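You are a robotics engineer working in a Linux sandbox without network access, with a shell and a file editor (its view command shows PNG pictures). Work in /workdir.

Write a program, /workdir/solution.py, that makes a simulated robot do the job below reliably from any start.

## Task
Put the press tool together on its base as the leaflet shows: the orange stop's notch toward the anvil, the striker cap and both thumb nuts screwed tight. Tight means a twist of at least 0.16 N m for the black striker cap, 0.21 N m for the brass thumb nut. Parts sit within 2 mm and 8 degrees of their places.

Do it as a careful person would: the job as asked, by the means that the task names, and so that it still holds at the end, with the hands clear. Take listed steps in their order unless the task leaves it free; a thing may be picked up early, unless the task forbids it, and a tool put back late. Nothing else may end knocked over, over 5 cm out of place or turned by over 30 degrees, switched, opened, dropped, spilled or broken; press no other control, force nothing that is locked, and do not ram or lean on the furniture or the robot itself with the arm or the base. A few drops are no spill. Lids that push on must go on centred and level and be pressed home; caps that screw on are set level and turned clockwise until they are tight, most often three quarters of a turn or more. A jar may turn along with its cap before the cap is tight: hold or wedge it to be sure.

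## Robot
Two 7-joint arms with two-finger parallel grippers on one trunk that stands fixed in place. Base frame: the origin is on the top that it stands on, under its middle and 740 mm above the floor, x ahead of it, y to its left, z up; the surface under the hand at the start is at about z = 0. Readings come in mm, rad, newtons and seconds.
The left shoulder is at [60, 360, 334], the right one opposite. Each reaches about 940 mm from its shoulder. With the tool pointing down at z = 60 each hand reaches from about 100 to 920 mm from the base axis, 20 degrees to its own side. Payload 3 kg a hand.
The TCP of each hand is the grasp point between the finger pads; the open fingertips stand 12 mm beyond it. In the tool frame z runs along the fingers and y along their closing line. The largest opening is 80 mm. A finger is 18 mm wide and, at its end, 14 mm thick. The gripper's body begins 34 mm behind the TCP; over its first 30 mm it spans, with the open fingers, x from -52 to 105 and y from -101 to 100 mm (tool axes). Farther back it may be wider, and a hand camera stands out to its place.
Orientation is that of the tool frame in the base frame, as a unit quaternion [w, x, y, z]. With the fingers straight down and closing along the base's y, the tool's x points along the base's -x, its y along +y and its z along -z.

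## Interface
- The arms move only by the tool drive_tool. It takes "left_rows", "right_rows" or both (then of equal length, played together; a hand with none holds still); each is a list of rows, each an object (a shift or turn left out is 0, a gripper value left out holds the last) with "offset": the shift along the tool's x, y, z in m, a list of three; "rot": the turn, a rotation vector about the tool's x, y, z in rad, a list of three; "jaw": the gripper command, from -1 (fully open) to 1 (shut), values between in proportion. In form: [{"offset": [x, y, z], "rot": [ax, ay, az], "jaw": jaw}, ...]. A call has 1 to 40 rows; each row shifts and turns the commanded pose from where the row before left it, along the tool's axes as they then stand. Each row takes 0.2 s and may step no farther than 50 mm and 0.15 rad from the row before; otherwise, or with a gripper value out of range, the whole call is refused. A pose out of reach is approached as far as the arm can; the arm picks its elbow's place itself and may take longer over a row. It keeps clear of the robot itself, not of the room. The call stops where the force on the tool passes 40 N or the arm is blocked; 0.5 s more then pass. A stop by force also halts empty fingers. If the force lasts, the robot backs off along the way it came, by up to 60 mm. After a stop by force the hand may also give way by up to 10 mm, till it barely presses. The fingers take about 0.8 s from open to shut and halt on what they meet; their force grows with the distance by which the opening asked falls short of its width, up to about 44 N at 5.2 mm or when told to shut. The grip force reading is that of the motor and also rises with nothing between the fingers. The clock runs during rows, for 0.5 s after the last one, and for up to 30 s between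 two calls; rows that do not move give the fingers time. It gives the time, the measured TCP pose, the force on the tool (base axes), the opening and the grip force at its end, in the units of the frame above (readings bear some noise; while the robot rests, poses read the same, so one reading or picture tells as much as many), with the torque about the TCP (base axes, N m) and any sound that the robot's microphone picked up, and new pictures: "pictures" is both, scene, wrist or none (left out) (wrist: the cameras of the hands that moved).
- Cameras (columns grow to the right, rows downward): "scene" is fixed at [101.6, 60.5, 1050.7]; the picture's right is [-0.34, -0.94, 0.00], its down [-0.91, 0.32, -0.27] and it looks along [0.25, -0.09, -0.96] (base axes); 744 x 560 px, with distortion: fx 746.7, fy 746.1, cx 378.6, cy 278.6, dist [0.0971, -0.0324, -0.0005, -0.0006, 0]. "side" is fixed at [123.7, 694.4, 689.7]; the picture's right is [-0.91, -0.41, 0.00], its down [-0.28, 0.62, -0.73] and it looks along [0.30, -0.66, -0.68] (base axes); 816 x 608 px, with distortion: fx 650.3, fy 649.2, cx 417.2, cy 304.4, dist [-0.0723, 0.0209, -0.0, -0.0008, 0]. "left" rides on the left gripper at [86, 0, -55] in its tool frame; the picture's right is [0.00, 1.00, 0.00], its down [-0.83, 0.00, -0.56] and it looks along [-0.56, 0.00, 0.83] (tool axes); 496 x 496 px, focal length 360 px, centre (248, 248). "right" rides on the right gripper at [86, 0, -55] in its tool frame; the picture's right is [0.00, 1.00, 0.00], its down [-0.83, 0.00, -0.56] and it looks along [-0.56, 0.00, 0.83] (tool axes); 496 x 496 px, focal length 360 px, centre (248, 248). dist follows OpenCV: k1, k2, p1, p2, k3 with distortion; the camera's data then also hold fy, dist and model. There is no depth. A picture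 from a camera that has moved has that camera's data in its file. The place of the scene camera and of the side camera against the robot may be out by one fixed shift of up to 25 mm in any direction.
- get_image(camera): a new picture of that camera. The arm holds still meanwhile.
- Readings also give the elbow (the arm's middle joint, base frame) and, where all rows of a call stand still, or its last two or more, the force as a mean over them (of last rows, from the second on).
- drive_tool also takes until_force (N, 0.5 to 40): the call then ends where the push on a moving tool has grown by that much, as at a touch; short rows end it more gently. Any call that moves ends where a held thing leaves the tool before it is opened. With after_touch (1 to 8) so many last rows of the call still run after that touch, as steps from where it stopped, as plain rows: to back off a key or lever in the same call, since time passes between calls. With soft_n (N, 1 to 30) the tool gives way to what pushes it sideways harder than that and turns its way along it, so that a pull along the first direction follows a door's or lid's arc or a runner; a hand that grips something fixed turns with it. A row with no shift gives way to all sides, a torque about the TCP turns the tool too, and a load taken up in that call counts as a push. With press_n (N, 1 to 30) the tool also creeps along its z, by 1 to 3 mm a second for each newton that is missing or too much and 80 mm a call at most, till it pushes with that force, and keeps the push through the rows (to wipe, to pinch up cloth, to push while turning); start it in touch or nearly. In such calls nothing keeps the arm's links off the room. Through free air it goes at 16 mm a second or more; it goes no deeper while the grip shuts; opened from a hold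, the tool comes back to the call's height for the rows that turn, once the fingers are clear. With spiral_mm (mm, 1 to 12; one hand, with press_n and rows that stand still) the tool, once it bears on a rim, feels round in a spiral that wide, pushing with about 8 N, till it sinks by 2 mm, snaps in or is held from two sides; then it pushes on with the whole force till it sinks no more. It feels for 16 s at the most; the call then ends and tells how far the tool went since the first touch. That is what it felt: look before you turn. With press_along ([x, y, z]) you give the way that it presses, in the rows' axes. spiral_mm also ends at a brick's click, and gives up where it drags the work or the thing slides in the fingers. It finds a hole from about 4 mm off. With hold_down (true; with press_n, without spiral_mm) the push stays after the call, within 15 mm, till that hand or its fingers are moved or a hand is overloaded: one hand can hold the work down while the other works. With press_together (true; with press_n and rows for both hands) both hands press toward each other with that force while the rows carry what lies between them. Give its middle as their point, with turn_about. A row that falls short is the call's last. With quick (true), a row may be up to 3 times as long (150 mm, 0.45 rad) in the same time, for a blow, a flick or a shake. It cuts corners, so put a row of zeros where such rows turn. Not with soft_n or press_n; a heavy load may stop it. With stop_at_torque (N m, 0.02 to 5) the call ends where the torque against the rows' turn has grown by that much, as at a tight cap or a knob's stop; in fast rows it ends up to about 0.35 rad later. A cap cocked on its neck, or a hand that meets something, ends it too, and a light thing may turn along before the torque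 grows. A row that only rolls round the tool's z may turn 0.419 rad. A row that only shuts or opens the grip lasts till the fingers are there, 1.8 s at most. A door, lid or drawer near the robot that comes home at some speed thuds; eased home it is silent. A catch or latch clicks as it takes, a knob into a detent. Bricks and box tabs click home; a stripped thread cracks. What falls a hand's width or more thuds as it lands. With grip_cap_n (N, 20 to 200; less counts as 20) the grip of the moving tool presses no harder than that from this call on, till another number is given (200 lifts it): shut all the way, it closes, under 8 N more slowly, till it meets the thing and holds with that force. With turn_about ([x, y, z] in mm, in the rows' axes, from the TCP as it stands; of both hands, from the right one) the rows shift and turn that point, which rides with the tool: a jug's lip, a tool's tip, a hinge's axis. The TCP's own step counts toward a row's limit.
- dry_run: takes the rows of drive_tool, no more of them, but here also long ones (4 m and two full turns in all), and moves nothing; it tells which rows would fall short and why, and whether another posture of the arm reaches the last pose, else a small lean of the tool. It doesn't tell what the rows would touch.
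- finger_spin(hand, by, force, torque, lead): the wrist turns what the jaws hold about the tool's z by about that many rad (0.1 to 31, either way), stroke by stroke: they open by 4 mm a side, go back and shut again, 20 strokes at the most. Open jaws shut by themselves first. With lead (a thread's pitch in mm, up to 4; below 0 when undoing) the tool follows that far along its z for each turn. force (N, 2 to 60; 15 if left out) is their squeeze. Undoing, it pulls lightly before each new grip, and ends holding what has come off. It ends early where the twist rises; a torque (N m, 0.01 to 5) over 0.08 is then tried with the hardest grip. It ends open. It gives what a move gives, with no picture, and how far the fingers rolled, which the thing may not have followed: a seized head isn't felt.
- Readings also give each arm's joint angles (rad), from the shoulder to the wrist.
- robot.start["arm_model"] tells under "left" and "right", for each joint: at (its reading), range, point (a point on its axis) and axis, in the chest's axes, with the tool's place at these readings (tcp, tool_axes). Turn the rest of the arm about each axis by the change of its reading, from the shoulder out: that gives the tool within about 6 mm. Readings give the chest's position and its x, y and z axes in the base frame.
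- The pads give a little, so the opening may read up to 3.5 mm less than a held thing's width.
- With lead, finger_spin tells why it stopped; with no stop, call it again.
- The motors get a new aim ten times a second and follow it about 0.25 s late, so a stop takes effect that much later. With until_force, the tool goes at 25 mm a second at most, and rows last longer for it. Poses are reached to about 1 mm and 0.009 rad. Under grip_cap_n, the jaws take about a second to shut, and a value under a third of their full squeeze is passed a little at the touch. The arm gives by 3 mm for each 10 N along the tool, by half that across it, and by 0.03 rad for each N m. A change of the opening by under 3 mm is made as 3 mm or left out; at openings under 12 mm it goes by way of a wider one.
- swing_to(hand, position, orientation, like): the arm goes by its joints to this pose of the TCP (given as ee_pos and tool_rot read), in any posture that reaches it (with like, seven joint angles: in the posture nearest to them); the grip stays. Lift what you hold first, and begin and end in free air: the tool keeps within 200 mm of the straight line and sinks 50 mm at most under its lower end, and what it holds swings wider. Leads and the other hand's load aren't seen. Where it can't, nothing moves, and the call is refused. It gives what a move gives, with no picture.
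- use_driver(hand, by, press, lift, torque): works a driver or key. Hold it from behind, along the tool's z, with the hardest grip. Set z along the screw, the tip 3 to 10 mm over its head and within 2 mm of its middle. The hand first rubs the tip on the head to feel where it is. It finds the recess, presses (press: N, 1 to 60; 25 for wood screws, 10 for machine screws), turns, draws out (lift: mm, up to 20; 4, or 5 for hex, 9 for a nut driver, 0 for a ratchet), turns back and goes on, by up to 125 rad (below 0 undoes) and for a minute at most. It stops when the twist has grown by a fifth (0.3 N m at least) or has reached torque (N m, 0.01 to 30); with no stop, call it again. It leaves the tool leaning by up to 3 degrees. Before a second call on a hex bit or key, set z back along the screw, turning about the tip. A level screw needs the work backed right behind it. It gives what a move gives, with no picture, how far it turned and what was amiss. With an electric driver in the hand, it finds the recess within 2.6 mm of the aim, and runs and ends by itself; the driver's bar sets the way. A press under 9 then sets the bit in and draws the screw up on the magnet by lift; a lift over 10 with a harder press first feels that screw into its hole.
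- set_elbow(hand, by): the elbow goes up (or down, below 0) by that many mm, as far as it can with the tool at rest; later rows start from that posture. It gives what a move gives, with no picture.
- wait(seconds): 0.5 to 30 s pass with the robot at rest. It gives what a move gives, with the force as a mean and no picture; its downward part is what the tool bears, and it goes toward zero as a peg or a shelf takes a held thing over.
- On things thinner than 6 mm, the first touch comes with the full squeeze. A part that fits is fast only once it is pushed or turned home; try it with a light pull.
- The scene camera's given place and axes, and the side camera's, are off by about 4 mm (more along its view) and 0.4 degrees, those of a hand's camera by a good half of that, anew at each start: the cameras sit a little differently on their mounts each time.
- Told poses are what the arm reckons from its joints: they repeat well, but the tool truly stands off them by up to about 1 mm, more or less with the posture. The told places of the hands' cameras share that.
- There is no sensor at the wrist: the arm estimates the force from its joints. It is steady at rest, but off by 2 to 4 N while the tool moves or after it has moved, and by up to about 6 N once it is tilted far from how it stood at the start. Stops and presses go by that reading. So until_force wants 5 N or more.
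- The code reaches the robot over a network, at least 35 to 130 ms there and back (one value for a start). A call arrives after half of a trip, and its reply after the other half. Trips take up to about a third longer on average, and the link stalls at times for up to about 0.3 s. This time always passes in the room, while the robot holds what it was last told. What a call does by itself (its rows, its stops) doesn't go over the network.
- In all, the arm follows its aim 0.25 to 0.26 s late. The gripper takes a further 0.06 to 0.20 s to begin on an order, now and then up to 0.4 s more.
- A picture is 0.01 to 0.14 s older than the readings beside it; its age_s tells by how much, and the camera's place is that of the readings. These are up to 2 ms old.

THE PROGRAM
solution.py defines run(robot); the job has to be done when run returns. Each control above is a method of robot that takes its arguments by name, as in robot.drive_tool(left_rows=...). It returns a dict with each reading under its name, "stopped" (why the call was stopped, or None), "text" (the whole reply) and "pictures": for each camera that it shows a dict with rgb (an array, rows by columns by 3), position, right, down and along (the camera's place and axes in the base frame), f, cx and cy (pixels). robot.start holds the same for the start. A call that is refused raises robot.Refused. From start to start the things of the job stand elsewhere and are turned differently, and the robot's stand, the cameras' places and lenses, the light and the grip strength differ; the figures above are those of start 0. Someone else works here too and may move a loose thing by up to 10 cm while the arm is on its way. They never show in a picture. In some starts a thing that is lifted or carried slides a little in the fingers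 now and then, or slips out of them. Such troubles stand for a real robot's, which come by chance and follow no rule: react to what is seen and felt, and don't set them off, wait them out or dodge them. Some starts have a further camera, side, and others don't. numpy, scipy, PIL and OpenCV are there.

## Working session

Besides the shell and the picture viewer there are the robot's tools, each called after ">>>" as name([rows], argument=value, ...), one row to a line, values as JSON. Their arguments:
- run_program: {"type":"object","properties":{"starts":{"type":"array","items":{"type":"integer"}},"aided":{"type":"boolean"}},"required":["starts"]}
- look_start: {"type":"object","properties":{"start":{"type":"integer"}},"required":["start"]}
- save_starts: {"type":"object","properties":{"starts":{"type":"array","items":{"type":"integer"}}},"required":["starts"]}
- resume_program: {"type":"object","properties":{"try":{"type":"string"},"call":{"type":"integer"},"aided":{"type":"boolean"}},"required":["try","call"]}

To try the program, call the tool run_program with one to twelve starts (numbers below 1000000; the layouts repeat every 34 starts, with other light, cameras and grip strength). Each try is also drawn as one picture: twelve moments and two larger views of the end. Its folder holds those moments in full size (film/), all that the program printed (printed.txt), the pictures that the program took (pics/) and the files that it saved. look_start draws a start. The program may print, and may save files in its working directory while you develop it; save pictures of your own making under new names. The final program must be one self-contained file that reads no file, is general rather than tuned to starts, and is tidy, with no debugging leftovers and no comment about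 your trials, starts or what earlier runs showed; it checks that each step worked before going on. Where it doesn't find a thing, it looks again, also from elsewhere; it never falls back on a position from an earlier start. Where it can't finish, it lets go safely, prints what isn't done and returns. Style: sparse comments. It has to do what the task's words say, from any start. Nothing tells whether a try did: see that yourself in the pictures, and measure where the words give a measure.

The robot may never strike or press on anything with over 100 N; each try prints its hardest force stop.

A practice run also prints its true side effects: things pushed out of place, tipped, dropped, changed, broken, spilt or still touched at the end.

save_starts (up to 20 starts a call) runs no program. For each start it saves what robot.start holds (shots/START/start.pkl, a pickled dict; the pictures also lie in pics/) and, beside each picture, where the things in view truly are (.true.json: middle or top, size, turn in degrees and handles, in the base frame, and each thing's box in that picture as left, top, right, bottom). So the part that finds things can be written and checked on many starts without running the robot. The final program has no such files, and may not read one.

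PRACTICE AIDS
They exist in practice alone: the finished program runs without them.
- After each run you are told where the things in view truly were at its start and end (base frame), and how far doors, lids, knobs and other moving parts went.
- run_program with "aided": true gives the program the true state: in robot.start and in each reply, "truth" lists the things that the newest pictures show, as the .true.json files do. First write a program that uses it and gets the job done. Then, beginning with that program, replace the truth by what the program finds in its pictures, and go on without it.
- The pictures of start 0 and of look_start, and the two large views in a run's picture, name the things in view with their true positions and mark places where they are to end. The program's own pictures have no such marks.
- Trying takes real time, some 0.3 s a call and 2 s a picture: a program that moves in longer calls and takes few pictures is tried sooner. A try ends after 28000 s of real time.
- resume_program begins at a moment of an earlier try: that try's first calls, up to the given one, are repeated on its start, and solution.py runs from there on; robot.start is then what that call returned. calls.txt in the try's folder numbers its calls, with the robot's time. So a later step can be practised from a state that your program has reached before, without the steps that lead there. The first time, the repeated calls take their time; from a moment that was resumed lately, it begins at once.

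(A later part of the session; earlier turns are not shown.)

View /workdir/view/a.png

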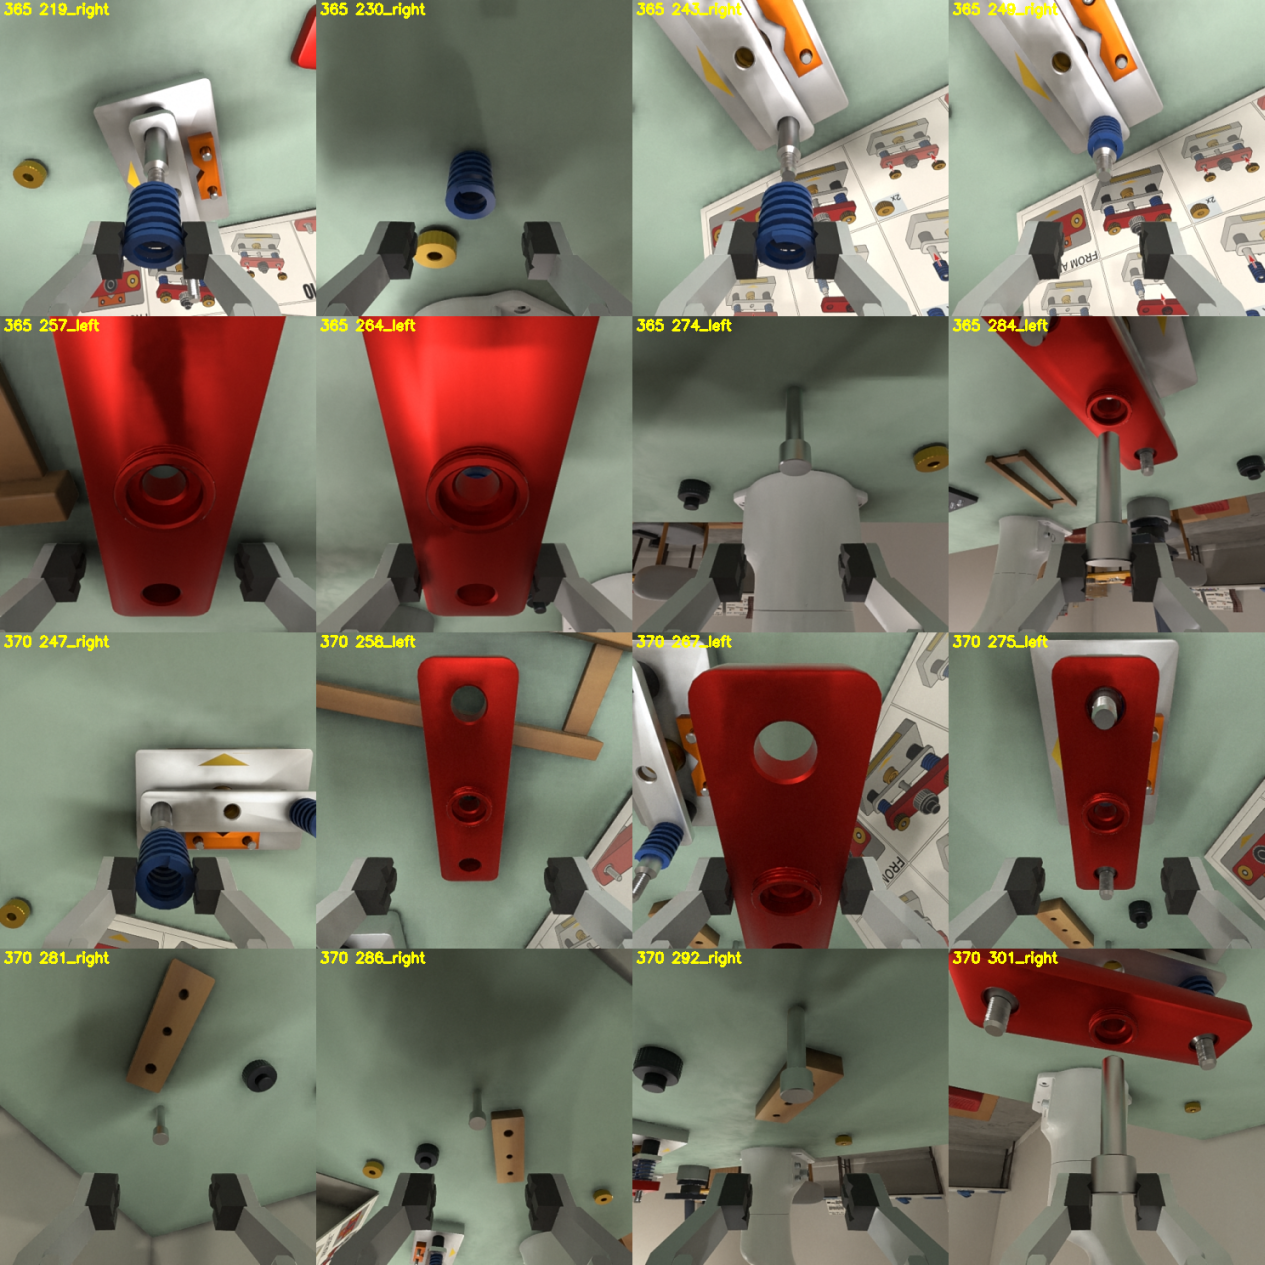

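>>> run_program(starts=[354,355,372,373,374,375,376,377,378,379,380,381])

```text
start 354: the program ran to its end; ended at 934 s after 665 calls; force stops 0; side effects: none; picture: runs/043_start354/film.png
truly, at the start (base frame, mm): press tool base middle [384.0, -373.0, 61.0], turned 2.0 degrees; brass anvil middle [266.0, -481.0, 11.0], turned 116.0 degrees; steel dowel middle [380.0, -627.0, 23.0], turned -90.0 degrees; steel dowel middle [380.0, -667.0, 23.0], turned -90.0 degrees; orange back stop middle [329.0, -230.0, 6.0], turned -143.0 degrees; black stop collar middle [437.0, -203.0, 13.0], turned 140.0 degrees; blue die spring middle [420.0, -528.0, 16.0], turned -40.0 degrees; black stop collar middle [343.0, -560.0, 13.0], turned 176.0 degrees; blue die spring middle [484.0, -687.0, 16.0], turned 174.0 degrees; silver stripper plate middle [369.0, -5.0, 18.0], turned -123.0 degrees; red top plate middle [205.0, -330.0, 10.0], turned 81.0 degrees; steel punch middle [196.0, -483.0, 34.0], turned 51.0 degrees; black striker cap middle [121.0, -702.0, 16.0], turned -149.0 degrees; brass thumb nut middle [250.0, -607.0, 8.0], turned -57.0 degrees; brass thumb nut middle [298.0, -741.0, 8.0], turned 140.0 degrees; wooden pin block middle [380.0, -673.0, 10.0], turned -90.0 degrees
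truly, at the end (base frame, mm): press tool base middle [384.0, -373.0, 61.0], turned 2.0 degrees; brass anvil middle [384.0, -372.0, 25.0], turned 58.0 degrees; steel dowel middle [359.0, -337.0, 31.0], turned -29.0 degrees; steel dowel middle [407.0, -336.0, 31.0], turned -72.0 degrees; orange back stop middle [383.0, -338.0, 30.0], turned 2.0 degrees; black stop collar middle [444.0, -370.0, 37.0], turned 100.0 degrees; blue die spring middle [324.0, -375.0, 74.0], turned -8.0 degrees; black stop collar middle [324.0, -375.0, 37.0], turned -155.0 degrees; blue die spring middle [444.0, -371.0, 74.0], turned -138.0 degrees; silver stripper plate middle [384.0, -373.0, 54.0], turned -178.0 degrees; red top plate middle [384.0, -373.0, 100.0], turned -179.0 degrees; steel punch middle [384.0, -373.0, 85.0], turned 70.0 degrees; black striker cap middle [384.0, -373.0, 120.0], turned -72.0 degrees; brass thumb nut middle [324.0, -375.0, 112.0], turned -34.0 degrees; brass thumb nut middle [444.0, -371.0, 112.0], turned 150.0 degrees
the plate is not in the fingers; trying again
the punch is not in the fingers; trying again
The press tool is together.

start 355: the program ran to its end; ended at 1144 s after 740 calls; force stops 0; side effects: none; picture: runs/043_start355/film.png
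truly, at the start (base frame, mm): press tool base middle [315.0, -438.0, 61.0], turned -90.0 degrees; brass anvil middle [73.0, -603.0, 11.0], turned -151.0 degrees; steel dowel middle [272.0, -650.0, 23.0], turned -80.0 degrees; steel dowel middle [278.0, -690.0, 23.0], turned -80.0 degrees; orange back stop middle [481.0, -378.0, 6.0], turned -123.0 degrees; black stop collar middle [341.0, -806.0, 13.0], turned -143.0 degrees; blue die spring middle [145.0, -720.0, 16.0], turned -147.0 degrees; black stop collar middle [183.0, -460.0, 13.0], turned 93.0 degrees; blue die spring middle [416.0, -718.0, 16.0], turned -162.0 degrees; silver stripper plate middle [190.0, -212.0, 18.0], turned -62.0 degrees; red top plate middle [283.0, -123.0, 23.0], turned -56.0 degrees; steel punch middle [128.0, -778.0, 34.0], turned 3.0 degrees; black striker cap middle [362.0, -706.0, 16.0], turned 12.0 degrees; brass thumb nut middle [194.0, -543.0, 8.0], turned 133.0 degrees; brass thumb nut middle [427.0, -557.0, 8.0], turned 49.0 degrees; yellow flat plunger middle [368.0, 37.0, 21.0], turned -90.0 degrees
truly, at the end (base frame, mm): press tool base middle [315.0, -438.0, 61.0], turned -90.0 degrees; brass anvil middle [315.0, -438.0, 25.0], turned -61.0 degrees; steel dowel middle [351.0, -414.0, 31.0], turned -30.0 degrees; steel dowel middle [351.0, -462.0, 31.0], turned -46.0 degrees; orange back stop middle [349.0, -438.0, 30.0], turned -90.0 degrees; black stop collar middle [315.0, -498.0, 37.0], turned 67.0 degrees; blue die spring middle [315.0, -498.0, 74.0], turned -87.0 degrees; black stop collar middle [315.0, -378.0, 37.0], turned 167.0 degrees; blue die spring middle [315.0, -378.0, 74.0], turned -113.0 degrees; silver stripper plate middle [315.0, -438.0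, 54.0], turned -90.0 degrees; red top plate middle [315.0, -438.0, 100.0], turned 90.0 degrees; steel punch middle [315.0, -439.0, 85.0], turned 79.0 degrees; black striker cap middle [315.0, -438.0, 120.0], turned 27.0 degrees; brass thumb nut middle [315.0, -378.0, 112.0], turned -168.0 degrees; brass thumb nut middle [315.0, -498.0, 112.0], turned 22.0 degrees
The press tool is together.

start 372: the program ran to its end; ended at 762 s after 560 calls; force stops 0; side effects: none; picture: runs/043_start372/film.png
truly, at the start (base frame, mm): press tool base middle [340.0, -19.0, 61.0], turned 8.0 degrees; brass anvil middle [297.0, -248.0, 11.0], turned 58.0 degrees; steel dowel middle [387.0, -303.0, 23.0], turned -91.0 degrees; steel dowel middle [386.0, -343.0, 23.0], turned -91.0 degrees; orange back stop middle [251.0, 330.0, 6.0], turned -152.0 degrees; black stop collar middle [127.0, -6.0, 13.0], turned -63.0 degrees; blue die spring middle [159.0, 83.0, 16.0], turned -5.0 degrees; black stop collar middle [207.0, -331.0, 13.0], turned -143.0 degrees; blue die spring middle [193.0, -260.0, 16.0], turned 41.0 degrees; silver stripper plate middle [237.0, 208.0, 18.0], turned -86.0 degrees; red top plate middle [371.0, 178.0, 24.0], turned 136.0 degrees; steel punch middle [565.0, -399.0, 34.0], turned 94.0 degrees; black striker cap middle [481.0, -340.0, 16.0], turned -59.0 degrees; brass thumb nut middle [369.0, -143.0, 8.0], turned -166.0 degrees; brass thumb nut middle [443.0, -133.0, 8.0], turned 161.0 degrees; press tool leaflet middle [594.0, 46.0, 133.0], turned -89.0 degrees
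truly, at the end (base frame, mm): press tool base middle [340.0, -20.0, 61.0], turned 8.0 degrees; brass anvil middle [340.0, -19.0, 25.0], turned 96.0 degrees; steel dowel middle [311.0, 13.0, 31.0], turned -127.0 degrees; steel dowel middle [359.0, 19.0, 31.0], turned -82.0 degrees; orange back stop middle [335.0, 14.0, 30.0], turned 8.0 degrees; black stop collar middle [281.0, -28.0, 37.0], turned -40.0 degrees; blue die spring middle [280.0, -28.0, 74.0], turned -40.0 degrees; black stop collar middle [399.0, -11.0, 37.0], turned -59.0 degrees; blue die spring middle [400.0, -11.0, 74.0], turned 106.0 degrees; silver stripper plate middle [340.0, -20.0, 54.0], turned -172.0 degrees; red top plate middle [340.0, -20.0, 100.0], turned -173.0 degrees; black striker cap middle [340.0, -20.0, 120.0], turned -7.0 degrees; brass thumb nut middle [281.0, -28.0, 112.0], turned 143.0 degrees; brass thumb nut middle [399.0, -11.0, 112.0], turned 132.0 degrees
The press tool is together.

start 373: the program ran to its end; ended at 817 s after 561 calls; force stops 0; side effects: none; picture: runs/043_start373/film.png
truly, at the start (base frame, mm): press tool base middle [371.0, -122.0, 61.0], turned 178.0 degrees; brass anvil middle [283.0, 107.0, 11.0], turned 80.0 degrees; steel dowel middle [368.0, -289.0, 23.0], turned -82.0 degrees; steel dowel middle [373.0, -328.0, 23.0], turned -82.0 degrees; orange back stop middle [347.0, -8.0, 6.0], turned -22.0 degrees; black stop collar middle [478.0, 152.0, 13.0], turned 44.0 degrees; blue die spring middle [256.0, -408.0, 16.0], turned 120.0 degrees; black stop collar middle [267.0, -241.0, 13.0], turned 4.0 degrees; blue die spring middle [166.0, -115.0, 16.0], turned -53.0 degrees; silver stripper plate middle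 [351.0, 258.0, 18.0], turned -75.0 degrees; red top plate middle [158.0, 96.0, 10.0], turned 102.0 degrees; steel punch middle [216.0, -471.0, 34.0], turned 110.0 degrees; black striker cap middle [199.0, -271.0, 16.0], turned 74.0 degrees; brass thumb nut middle [242.0, -56.0, 8.0], turned 84.0 degrees; brass thumb nut middle [517.0, -423.0, 8.0], turned -136.0 degrees; press tool leaflet middle [623.0, -26.0, 133.0], turned -88.0 degrees
truly, at the end (base frame, mm): press tool base middle [371.0, -121.0, 61.0], turned 178.0 degrees; brass anvil middle [371.0, -122.0, 25.0], turned 77.0 degrees; steel dowel middle [393.0, -158.0, 31.0], turned -107.0 degrees; steel dowel middle [345.0, -156.0, 31.0], turned -78.0 degrees; orange back stop middle [369.0, -155.0, 30.0], turned 177.0 degrees; black stop collar middle [311.0, -119.0, 37.0], turned 6.0 degrees; blue die spring middle [310.0, -119.0, 74.0], turned 43.0 degrees; black stop collar middle [430.0, -123.0, 37.0], turned 50.0 degrees; blue die spring middle [431.0, -123.0, 74.0], turned -11.0 degrees; silver stripper plate middle [371.0, -121.0, 54.0], turned 177.0 degrees; red top plate middle [371.0, -121.0, 100.0], turned -3.0 degrees; steel punch middle [371.0, -121.0, 85.0], turned 153.0 degrees; black striker cap middle [371.0, -121.0, 120.0], turned 116.0 degrees; brass thumb nut middle [431.0, -124.0, 112.0], turned 35.0 degrees; brass thumb nut middle [311.0, -119.0, 112.0], turned -134.0 degrees
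the spring did not go in; trying again
the spring did not go in; trying again
The press tool is together.

start 374: the program ran to its end; ended at 766 s after 537 calls; force stops 0; side effects: none; picture: runs/043_start374/film.png
truly, at the start (base frame, mm): press tool base middle [385.0, 40.0, 61.0], turned 9.0 degrees; brass anvil middle [235.0, 134.0, 11.0], turned 51.0 degrees; steel dowel middle [276.0, -151.0, 23.0], turned -82.0 degrees; steel dowel middle [282.0, -191.0, 23.0], turned -82.0 degrees; orange back stop middle [384.0, 173.0, 6.0], turned -72.0 degrees; black stop collar middle [382.0, -76.0, 13.0], turned 141.0 degrees; blue die spring middle [473.0, -67.0, 16.0], turned 160.0 degrees; black stop collar middle [103.0, -113.0, 13.0], turned 34.0 degrees; blue die spring middle [231.0, 39.0, 16.0], turned -14.0 degrees; silver stripper plate middle [226.0, 273.0, 18.0], turned -89.0 degrees; red top plate middle [346.0, 291.0, 24.0], turned -12.0 degrees; steel punch middle [409.0, -376.0, 34.0], turned -122.0 degrees; black striker cap middle [431.0, -151.0, 16.0], turned 139.0 degrees; brass thumb nut middle [302.0, -325.0, 8.0], turned 110.0 degrees; brass thumb nut middle [606.0, -285.0, 8.0], turned -69.0 degrees; press tool leaflet middle [609.0, 7.0, 133.0], turned -92.0 degrees
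truly, at the end (base frame, mm): press tool base middle [385.0, 40.0, 61.0], turned 8.0 degrees; brass anvil middle [384.0, 39.0, 25.0], turned 59.0 degrees; steel dowel middle [356.0, 72.0, 31.0], turned -96.0 degrees; steel dowel middle [403.0, 79.0, 31.0], turned -66.0 degrees; orange back stop middle [380.0, 73.0, 30.0], turned 8.0 degrees; black stop collar middle [325.0, 31.0, 37.0], turned 165.0 degrees; blue die spring middle [444.0, 48.0, 74.0], turned 169.0 degrees; black stop collar middle [444.0, 48.0, 37.0], turned 122.0 degrees; blue die spring middle [325.0, 31.0, 74.0], turned -15.0 degrees; silver stripper plate middle [384.0, 39.0, 54.0], turned 9.0 degrees; red top plate middle [385.0, 39.0, 100.0], turned 8.0 degrees; steel punch middle [385.0, 39.0, 85.0], turned -68.0 degrees; black striker cap middle [385.0, 39.0, 120.0], turned 162.0 degrees; brass thumb nut middle [325.0, 31.0, 112.0], turned 148.0 degrees; brass thumb nut middle [444.0, 48.0, 112.0], turned -32.0 degrees
the punch slid in the fingers; trying again
The press tool is together.

start 375: the program ran to its end; ended at 817 s after 623 calls; force stops 0; side effects: none; picture: runs/043_start375/film.png
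truly, at the start (base frame, mm): press tool base middle [187.0, 117.0, 61.0], turned -39.0 degrees; brass anvil middle [281.0, -141.0, 11.0], turned -52.0 degrees; steel dowel middle [372.0, -169.0, 23.0], turned -106.0 degrees; steel dowel middle [361.0, -208.0, 23.0], turned -106.0 degrees; orange back stop middle [300.0, -19.0, 6.0], turned 11.0 degrees; black stop collar middle [160.0, -219.0, 13.0], turned -56.0 degrees; blue die spring middle [212.0, -149.0, 16.0], turned -93.0 degrees; black stop collar middle [173.0, -35.0, 13.0], turned -113.0 degrees; blue die spring middle [252.0, -213.0, 16.0], turned 132.0 degrees; silver stripper plate middle [358.0, 346.0, 18.0], turned -94.0 degrees; red top plate middle [463.0, 404.0, 20.0], turned -87.0 degrees; steel punch middle [395.0, -61.0, 34.0], turned -45.0 degrees; black striker cap middle [275.0, -352.0, 16.0], turned 29.0 degrees; brass thumb nut middle [449.0, -294.0, 8.0], turned -152.0 degrees; brass thumb nut middle [444.0, -204.0, 8.0], turned 34.0 degrees; press tool leaflet middle [590.0, -47.0, 133.0], turned -88.0 degrees
truly, at the end (base frame, mm): press tool base middle [186.0, 116.0, 61.0], turned -39.0 degrees; brass anvil middle [186.0, 116.0, 25.0], turned 89.0 degrees; steel dowel middle [190.0, 159.0, 31.0], turned -84.0 degrees; steel dowel middle [227.0, 129.0, 31.0], turned -39.0 degrees; orange back stop middle [208.0, 142.0, 30.0], turned -39.0 degrees; black stop collar middle [233.0, 78.0, 37.0], turned -169.0 degrees; blue die spring middle [140.0, 154.0, 74.0], turned 102.0 degrees; black stop collar middle [140.0, 154.0, 37.0], turned -62.0 degrees; blue die spring middle [233.0, 79.0, 74.0], turned 168.0 degrees; silver stripper plate middle [186.0, 116.0, 54.0], turned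 -39.0 degrees; red top plate middle [186.0, 116.0, 100.0], turned -39.0 degrees; steel punch middle [187.0, 116.0, 85.0], turned -25.0 degrees; black striker cap middle [186.0, 116.0, 120.0], turned -40.0 degrees; brass thumb nut middle [233.0, 78.0, 112.0], turned -131.0 degrees; brass thumb nut middle [140.0, 154.0, 112.0], turned 71.0 degrees
The press tool is together.

start 376: the program ran to its end; ended at 941 s after 618 calls; force stops 0; side effects: none; picture: runs/043_start376/film.png
truly, at the start (base frame, mm): press tool base middle [352.0, -446.0, 61.0], turned -84.0 degrees; brass anvil middle [383.0, -632.0, 11.0], turned -88.0 degrees; steel dowel middle [335.0, -699.0, 23.0], turned -115.0 degrees; steel dowel middle [319.0, -736.0, 23.0], turned -115.0 degrees; orange back stop middle [461.0, -294.0, 6.0], turned 58.0 degrees; black stop collar middle [210.0, -375.0, 13.0], turned -154.0 degrees; blue die spring middle [134.0, -632.0, 16.0], turned -75.0 degrees; black stop collar middle [469.0, -589.0, 13.0], turned 97.0 degrees; blue die spring middle [465.0, -402.0, 16.0], turned -81.0 degrees; silver stripper plate middle [237.0, -140.0, 18.0], turned -88.0 degrees; red top plate middle [410.0, -269.0, 18.0], turned 174.0 degrees; steel punch middle [105.0, -743.0, 34.0], turned 52.0 degrees; black striker cap middle [486.0, -724.0, 16.0], turned -35.0 degrees; brass thumb nut middle [133.0, -456.0, 8.0], turned -130.0 degrees; brass thumb nut middle [220.0, -446.0, 8.0], turned -27.0 degrees; yellow flat plunger middle [368.0, 37.0, 21.0], turned -90.0 degrees
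truly, at the end (base frame, mm): press tool base middle [351.0, -446.0, 61.0], turned -84.0 degrees; brass anvil middle [352.0, -446.0, 25.0], turned 84.0 degrees; steel dowel middle [385.0, -418.0, 31.0], turned -51.0 degrees; steel dowel middle [390.0, -466.0, 31.0], turned -73.0 degrees; orange back stop middle [386.0, -442.0, 30.0], turned -84.0 degrees; black stop collar middle [345.0, -386.0, 37.0], turned -139.0 degrees; black stop collar middle [358.0, -506.0, 37.0], turned 118.0 degrees; blue die spring middle [344.0, -386.0, 74.0], turned 111.0 degrees; silver stripper plate middle [352.0, -446.0, 54.0], turned 96.0 degrees; red top plate middle [351.0, -446.0, 100.0], turned -84.0 degrees; black striker cap middle [351.0, -446.0, 120.0], turned -14.0 degrees; brass thumb nut middle [358.0, -506.0, 112.0], turned -139.0 degrees; brass thumb nut middle [345.0, -386.0, 112.0], turned 76.0 degrees
The press tool is together.

start 377: the program ran to its end; ended at 876 s after 617 calls; force stops 0; side effects: none; picture: runs/043_start377/film.png
truly, at the start (base frame, mm): press tool base middle [306.0, 30.0, 61.0], turned -89.0 degrees; brass anvil middle [76.0, -118.0, 11.0], turned 47.0 degrees; steel dowel middle [466.0, -138.0, 23.0], turned -86.0 degrees; steel dowel middle [469.0, -178.0, 23.0], turned -86.0 degrees; orange back stop middle [108.0, 178.0, 6.0], turned -173.0 degrees; black stop collar middle [157.0, -261.0, 13.0], turned -48.0 degrees; blue die spring middle [343.0, 185.0, 16.0], turned 134.0 degrees; black stop collar middle [368.0, -115.0, 13.0], turned 102.0 degrees; blue die spring middle [150.0, -28.0, 16.0], turned 58.0 degrees; silver stripper plate middle [379.0, 365.0, 18.0], turned -97.0 degrees; red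 top plate middle [506.0, 415.0, 20.0], turned 96.0 degrees; steel punch middle [342.0, -223.0, 34.0], turned -20.0 degrees; black striker cap middle [217.0, -120.0, 16.0], turned -135.0 degrees; brass thumb nut middle [277.0, -203.0, 8.0], turned 173.0 degrees; brass thumb nut middle [404.0, 113.0, 8.0], turned 47.0 degrees; wooden pin block middle [469.0, -184.0, 10.0], turned -86.0 degrees
truly, at the end (base frame, mm): press tool base middle [306.0, 31.0, 61.0], turned -88.0 degrees; brass anvil middle [306.0, 31.0, 25.0], turned 124.0 degrees; steel dowel middle [341.0, 56.0, 31.0], turned -133.0 degrees; steel dowel middle [342.0, 7.0, 31.0], turned -73.0 degrees; orange back stop middle [340.0, 31.0, 30.0], turned -88.0 degrees; black stop collar middle [307.0, -30.0, 37.0], turned -173.0 degrees; blue die spring middle [304.0, 90.0, 74.0], turned 127.0 degrees; black stop collar middle [304.0, 91.0, 37.0], turned 119.0 degrees; blue die spring middle [307.0, -30.0, 74.0], turned 54.0 degrees; silver stripper plate middle [305.0, 31.0, 54.0], turned -89.0 degrees; red top plate middle [305.0, 31.0, 100.0], turned -89.0 degrees; steel punch middle [305.0, 31.0, 85.0], turned 65.0 degrees; black striker cap middle [305.0, 31.0, 120.0], turned -133.0 degrees; brass thumb nut middle [307.0, -29.0, 112.0], turned 166.0 degrees; brass thumb nut middle [304.0, 91.0, 112.0], turned -8.0 degrees
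the left arm was stopped on its way: stopped (left hand): the held thing left the tool; the commanded pose is now the measured one; trying again
The press tool is together.

start 378: the program ran to its end; ended at 858 s after 600 calls; force stops 0; side effects: none; picture: runs/043_start378/film.png
truly, at the start (base frame, mm): press tool base middle [265.0, 12.0, 61.0], turned -90.0 degrees; brass anvil middle [329.0, -138.0, 11.0], turned 170.0 degrees; steel dowel middle [335.0, -313.0, 23.0], turned -60.0 degrees; steel dowel middle [355.0, -347.0, 23.0], turned -60.0 degrees; orange back stop middle [379.0, -48.0, 6.0], turned 61.0 degrees; black stop collar middle [316.0, 202.0, 13.0], turned 45.0 degrees; blue die spring middle [80.0, -100.0, 16.0], turned 139.0 degrees; black stop collar middle [162.0, -78.0, 13.0], turned 53.0 degrees; blue die spring middle [407.0, 110.0, 16.0], turned -154.0 degrees; silver stripper plate middle [221.0, 298.0, 18.0], turned -79.0 degrees; red top plate middle [133.0, 148.0, 10.0], turned -11.0 degrees; steel punch middle [141.0, -281.0, 34.0], turned -73.0 degrees; black striker cap middle [346.0, -227.0, 16.0], turned -111.0 degrees; brass thumb nut middle [184.0, -162.0, 8.0], turned -137.0 degrees; brass thumb nut middle [273.0, -176.0, 8.0], turned 167.0 degrees; wooden pin block middle [358.0, -352.0, 10.0], turned -60.0 degrees
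truly, at the end (base frame, mm): press tool base middle [264.0, 12.0, 61.0], turned -90.0 degrees; brass anvil middle [264.0, 13.0, 25.0], turned -161.0 degrees; steel dowel middle [300.0, 36.0, 31.0], turned 35.0 degrees; steel dowel middle [300.0, -12.0, 31.0], turned -30.0 degrees; orange back stop middle [298.0, 12.0, 30.0], turned -90.0 degrees; black stop collar middle [264.0, 73.0, 37.0], turned 45.0 degrees; blue die spring middle [265.0, -47.0, 74.0], turned -160.0 degrees; black stop collar middle [264.0, -47.0, 37.0], turned 83.0 degrees; blue die spring middle [264.0, 73.0, 74.0], turned -153.0 degrees; silver stripper plate middle [264.0, 13.0, 54.0], turned -90.0 degrees; red top plate middle [264.0, 12.0, 100.0], turned -90.0 degrees; steel punch middle [265.0, 12.0, 85.0], turned -74.0 degrees; black striker cap middle [264.0, 12.0, 120.0], turned -142.0 degrees; brass thumb nut middle [264.0, 72.0, 112.0], turned -143.0 degrees; brass thumb nut middle [265.0, -48.0, 112.0], turned 122.0 degrees
the stripper has tipped in the fingers; trying again
The press tool is together.

start 379: the program ran to its end; ended at 775 s after 539 calls; force stops 0; side effects: none; picture: runs/043_start379/film.png
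truly, at the start (base frame, mm): press tool base middle [306.0, 27.0, 61.0], turned 79.0 degrees; brass anvil middle [290.0, 192.0, 11.0], turned -178.0 degrees; steel dowel middle [442.0, -175.0, 23.0], turned -104.0 degrees; steel dowel middle [433.0, -214.0, 23.0], turned -104.0 degrees; orange back stop middle [117.0, 133.0, 6.0], turned -7.0 degrees; black stop collar middle [578.0, -361.0, 13.0], turned 62.0 degrees; blue die spring middle [190.0, 55.0, 16.0], turned 15.0 degrees; black stop collar middle [224.0, -191.0, 13.0], turned 83.0 degrees; blue die spring middle [411.0, -92.0, 16.0], turned 5.0 degrees; silver stripper plate middle [261.0, 383.0, 18.0], turned -98.0 degrees; red top plate middle [462.0, 129.0, 10.0], turned 98.0 degrees; steel punch middle [179.0, -281.0, 34.0], turned 165.0 degrees; black striker cap middle [288.0, -141.0, 16.0], turned 134.0 degrees; brass thumb nut middle [429.0, -8.0, 8.0], turned -145.0 degrees; brass thumb nut middle [358.0, -348.0, 8.0], turned 99.0 degrees; wooden pin block middle [431.0, -220.0, 10.0], turned -104.0 degrees
truly, at the end (base frame, mm): press tool base middle [306.0, 27.0, 61.0], turned 80.0 degrees; brass anvil middle [306.0, 27.0, 25.0], turned 157.0 degrees; steel dowel middle [266.0, 11.0, 31.0], turned -131.0 degrees; steel dowel middle [275.0, 58.0, 31.0], turned -70.0 degrees; orange back stop middle [273.0, 34.0, 30.0], turned 80.0 degrees; black stop collar middle [317.0, 86.0, 37.0], turned 133.0 degrees; blue die spring middle [317.0, 86.0, 74.0], turned 6.0 degrees; black stop collar middle [295.0, -31.0, 37.0], turned 102.0 degrees; blue die spring middle [295.0, -32.0, 74.0], turned 26.0 degrees; silver stripper plate middle [306.0, 27.0, 54.0], turned -100.0 degrees; red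 top plate middle [306.0, 27.0, 100.0], turned 79.0 degrees; steel punch middle [306.0, 27.0, 85.0], turned 52.0 degrees; black striker cap middle [306.0, 27.0, 120.0], turned 171.0 degrees; brass thumb nut middle [295.0, -32.0, 112.0], turned -84.0 degrees; brass thumb nut middle [317.0, 86.0, 112.0], turned 66.0 degrees
The press tool is together.

start 380: the program ran to its end; ended at 1136 s after 725 calls; force stops 0; side effects: none; picture: runs/043_start380/film.png
truly, at the start (base frame, mm): press tool base middle [293.0, -200.0, 61.0], turned 179.0 degrees; brass anvil middle [257.0, -42.0, 11.0], turned 67.0 degrees; steel dowel middle [388.0, -367.0, 23.0], turned -77.0 degrees; steel dowel middle [397.0, -406.0, 23.0], turned -77.0 degrees; orange back stop middle [330.0, 39.0, 6.0], turned 56.0 degrees; black stop collar middle [355.0, -83.0, 13.0], turned 4.0 degrees; blue die spring middle [454.0, -237.0, 16.0], turned -44.0 degrees; black stop collar middle [149.0, 46.0, 13.0], turned 138.0 degrees; blue die spring middle [314.0, -371.0, 16.0], turned 89.0 degrees; silver stripper plate middle [236.0, 267.0, 18.0], turned -99.0 degrees; red top plate middle [408.0, 282.0, 19.0], turned 158.0 degrees; steel punch middle [502.0, -258.0, 34.0], turned 169.0 degrees; black striker cap middle [273.0, -434.0, 16.0], turned 154.0 degrees; brass thumb nut middle [211.0, -376.0, 8.0], turned 98.0 degrees; brass thumb nut middle [146.0, -82.0, 8.0], turned 113.0 degrees; press tool leaflet middle [616.0, 7.0, 133.0], turned -94.0 degrees
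truly, at the end (base frame, mm): press tool base middle [293.0, -200.0, 61.0], turned 179.0 degrees; brass anvil middle [293.0, -199.0, 25.0], turned -145.0 degrees; steel dowel middle [316.0, -236.0, 31.0], turned -106.0 degrees; steel dowel middle [268.0, -235.0, 31.0], turned 151.0 degrees; orange back stop middle [292.0, -233.0, 30.0], turned 178.0 degrees; black stop collar middle [353.0, -201.0, 37.0], turned -10.0 degrees; blue die spring middle [353.0, -201.0, 74.0], turned -52.0 degrees; black stop collar middle [233.0, -198.0, 37.0], turned 121.0 degrees; blue die spring middle [234.0, -198.0, 74.0], turned 81.0 degrees; silver stripper plate middle [293.0, -200.0, 54.0], turned -1.0 degrees; red top plate middle [293.0, -200.0, 100.0], turned -2.0 degrees; steel punch middle [293.0, -199.0, 85.0], turned 152.0 degrees; black striker cap middle [293.0, -200.0, 120.0], turned -160.0 degrees; brass thumb nut middle [353.0, -201.0, 112.0], turned 41.0 degrees; brass thumb nut middle [233.0, -198.0, 112.0], turned 34.0 degrees
the left arm was stopped on its way: stopped (left hand): the held thing left the tool; the commanded pose is now the measured one; trying again
the anvil slid in the fingers; trying again
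the right arm was stopped on its way: stopped (right hand): the held thing left the tool; the commanded pose is now the measured one; trying again
the stripper is not in the fingers; trying again
the left arm was stopped on its way: stopped (left hand): the held thing left the tool; the commanded pose is now the measured one; trying again
the plate is not in the fingers; trying again
The press tool is together.

start 381: the program ran to its end; ended at 864 s after 583 calls; force stops 0; side effects: none; picture: runs/043_start381/film.png
truly, at the start (base frame, mm): press tool base middle [341.0, 59.0, 61.0], turned 152.0 degrees; brass anvil middle [180.0, 76.0, 11.0], turned 139.0 degrees; steel dowel middle [358.0, -254.0, 23.0], turned -94.0 degrees; steel dowel middle [355.0, -294.0, 23.0], turned -94.0 degrees; orange back stop middle [220.0, -88.0, 6.0], turned 42.0 degrees; black stop collar middle [419.0, -112.0, 13.0], turned 21.0 degrees; blue die spring middle [90.0, -185.0, 16.0], turned 24.0 degrees; black stop collar middle [157.0, -19.0, 13.0], turned -174.0 degrees; blue die spring middle [447.0, -413.0, 16.0], turned 98.0 degrees; silver stripper plate middle [234.0, 315.0, 18.0], turned -92.0 degrees; red top plate middle [382.0, 294.0, 24.0], turned 70.0 degrees; steel punch middle [155.0, -266.0, 34.0], turned -75.0 degrees; black striker cap middle [541.0, -252.0, 16.0], turned 131.0 degrees; brass thumb nut middle [89.0, 55.0, 8.0], turned -8.0 degrees; brass thumb nut middle [340.0, -148.0, 8.0], turned -25.0 degrees; press tool leaflet middle [599.0, 55.0, 133.0], turned -99.0 degrees
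truly, at the end (base frame, mm): press tool base middle [341.0, 59.0, 61.0], turned 152.0 degrees; brass anvil middle [340.0, 59.0, 25.0], turned 95.0 degrees; steel dowel middle [345.0, 16.0, 31.0], turned -149.0 degrees; steel dowel middle [303.0, 38.0, 31.0], turned -88.0 degrees; orange back stop middle [325.0, 29.0, 30.0], turned 152.0 degrees; black stop collar middle [393.0, 30.0, 37.0], turned 38.0 degrees; blue die spring middle [393.0, 30.0, 74.0], turned 101.0 degrees; black stop collar middle [288.0, 87.0, 37.0], turned 172.0 degrees; blue die spring middle [288.0, 87.0, 74.0], turned 174.0 degrees; silver stripper plate middle [341.0, 59.0, 54.0], turned -28.0 degrees; red top plate middle [341.0, 59.0, 100.0], turned -29.0 degrees; steel punch middle [341.0, 59.0, 85.0], turned -177.0 degrees; black striker cap middle [341.0, 59.0, 120.0], turned 178.0 degrees; brass thumb nut middle [288.0, 87.0, 112.0], turned -63.0 degrees; brass thumb nut middle [393.0, 30.0, 112.0], turned -76.0 degrees
The press tool is together.
```

```bash
cd /workdir && python3 - <<'E'
import glob,cv2,numpy as np
rows=[]
for s,idx in ((372,(-33,-26,-21,-20,-19,-16)),(376,(-38,-35,-33,-31,-21,-20)),(376,(-36,-34,-32,-19,-16,-1))):
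    fs=sorted(glob.glob(f'runs/043_start{s}/pics/*_[lr]*.png'),key=lambda f:int(f.split('/')[-1].split('_')[0]))
    ims=[]
    for k in idx:
        f=fs[k]; im=cv2.resize(cv2.imread(f),(270,270),interpolation=cv2.INTER_AREA); cv2.putText(im,f'{s} '+f.split('/')[-1][:-4],(4,16),0,.5,(0,255,255),2); ims.append(im)
    rows.append(np.hstack(ims))
cv2.imwrite('view/a.png',np.vstack(rows))
E
md5sum solution.py runs/043_start381/solution.py; grep -l "not in the fingers\|left the tool\|slid\|tipped" runs/04[23]_*/printed.txt | wc -l; grep -l "not in the fingers\|left the tool" runs/04[23]_*/printed.txt | wc -l
```

```text
014bde31d7f0e09db1c297070622d84d  solution.py
014bde31d7f0e09db1c297070622d84d  runs/043_start381/solution.py
9
7
```

View /workdir/view/a.png

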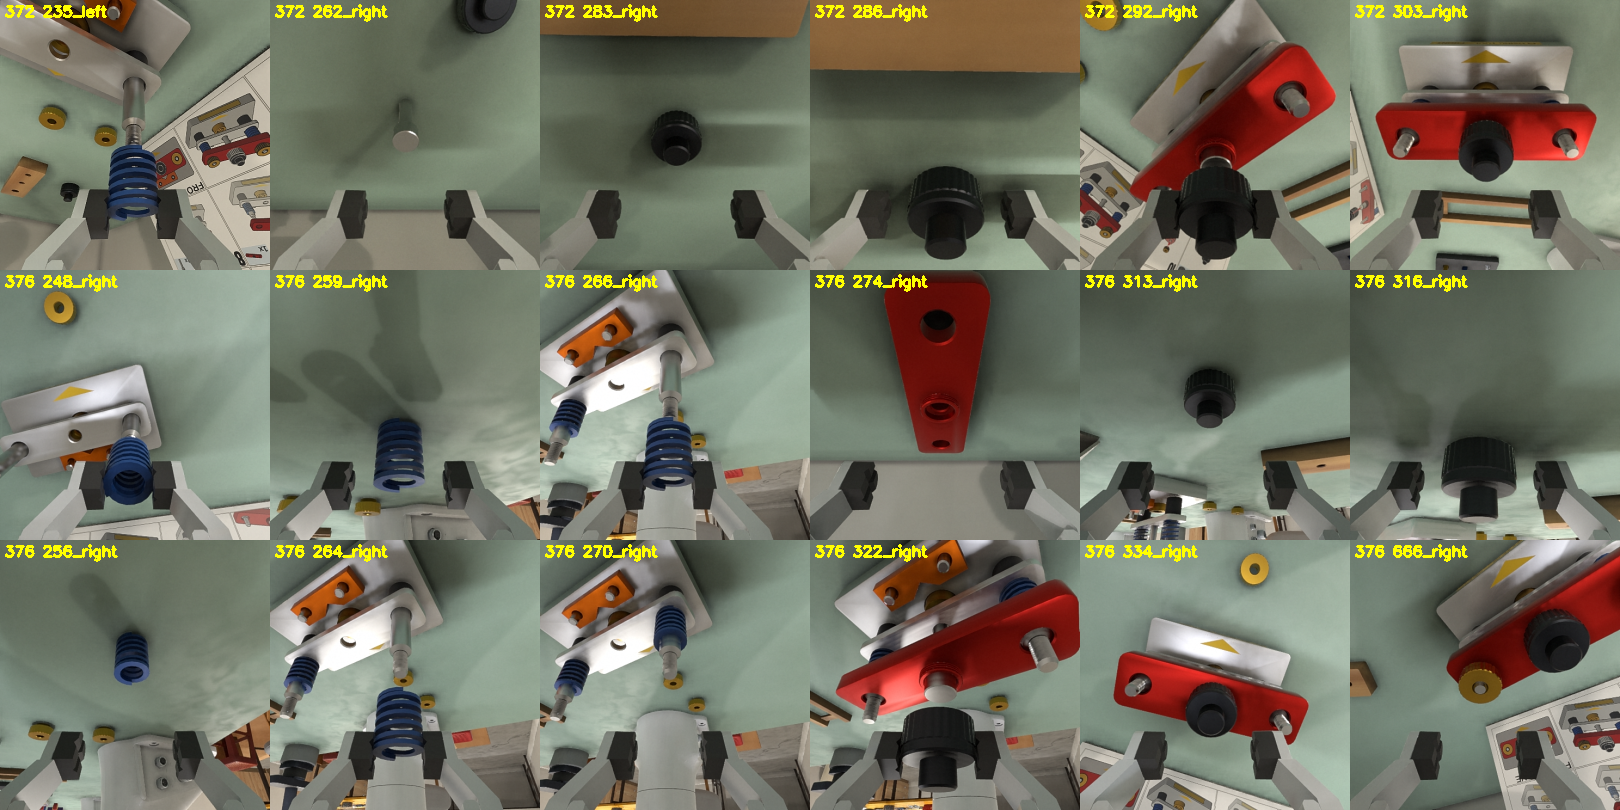

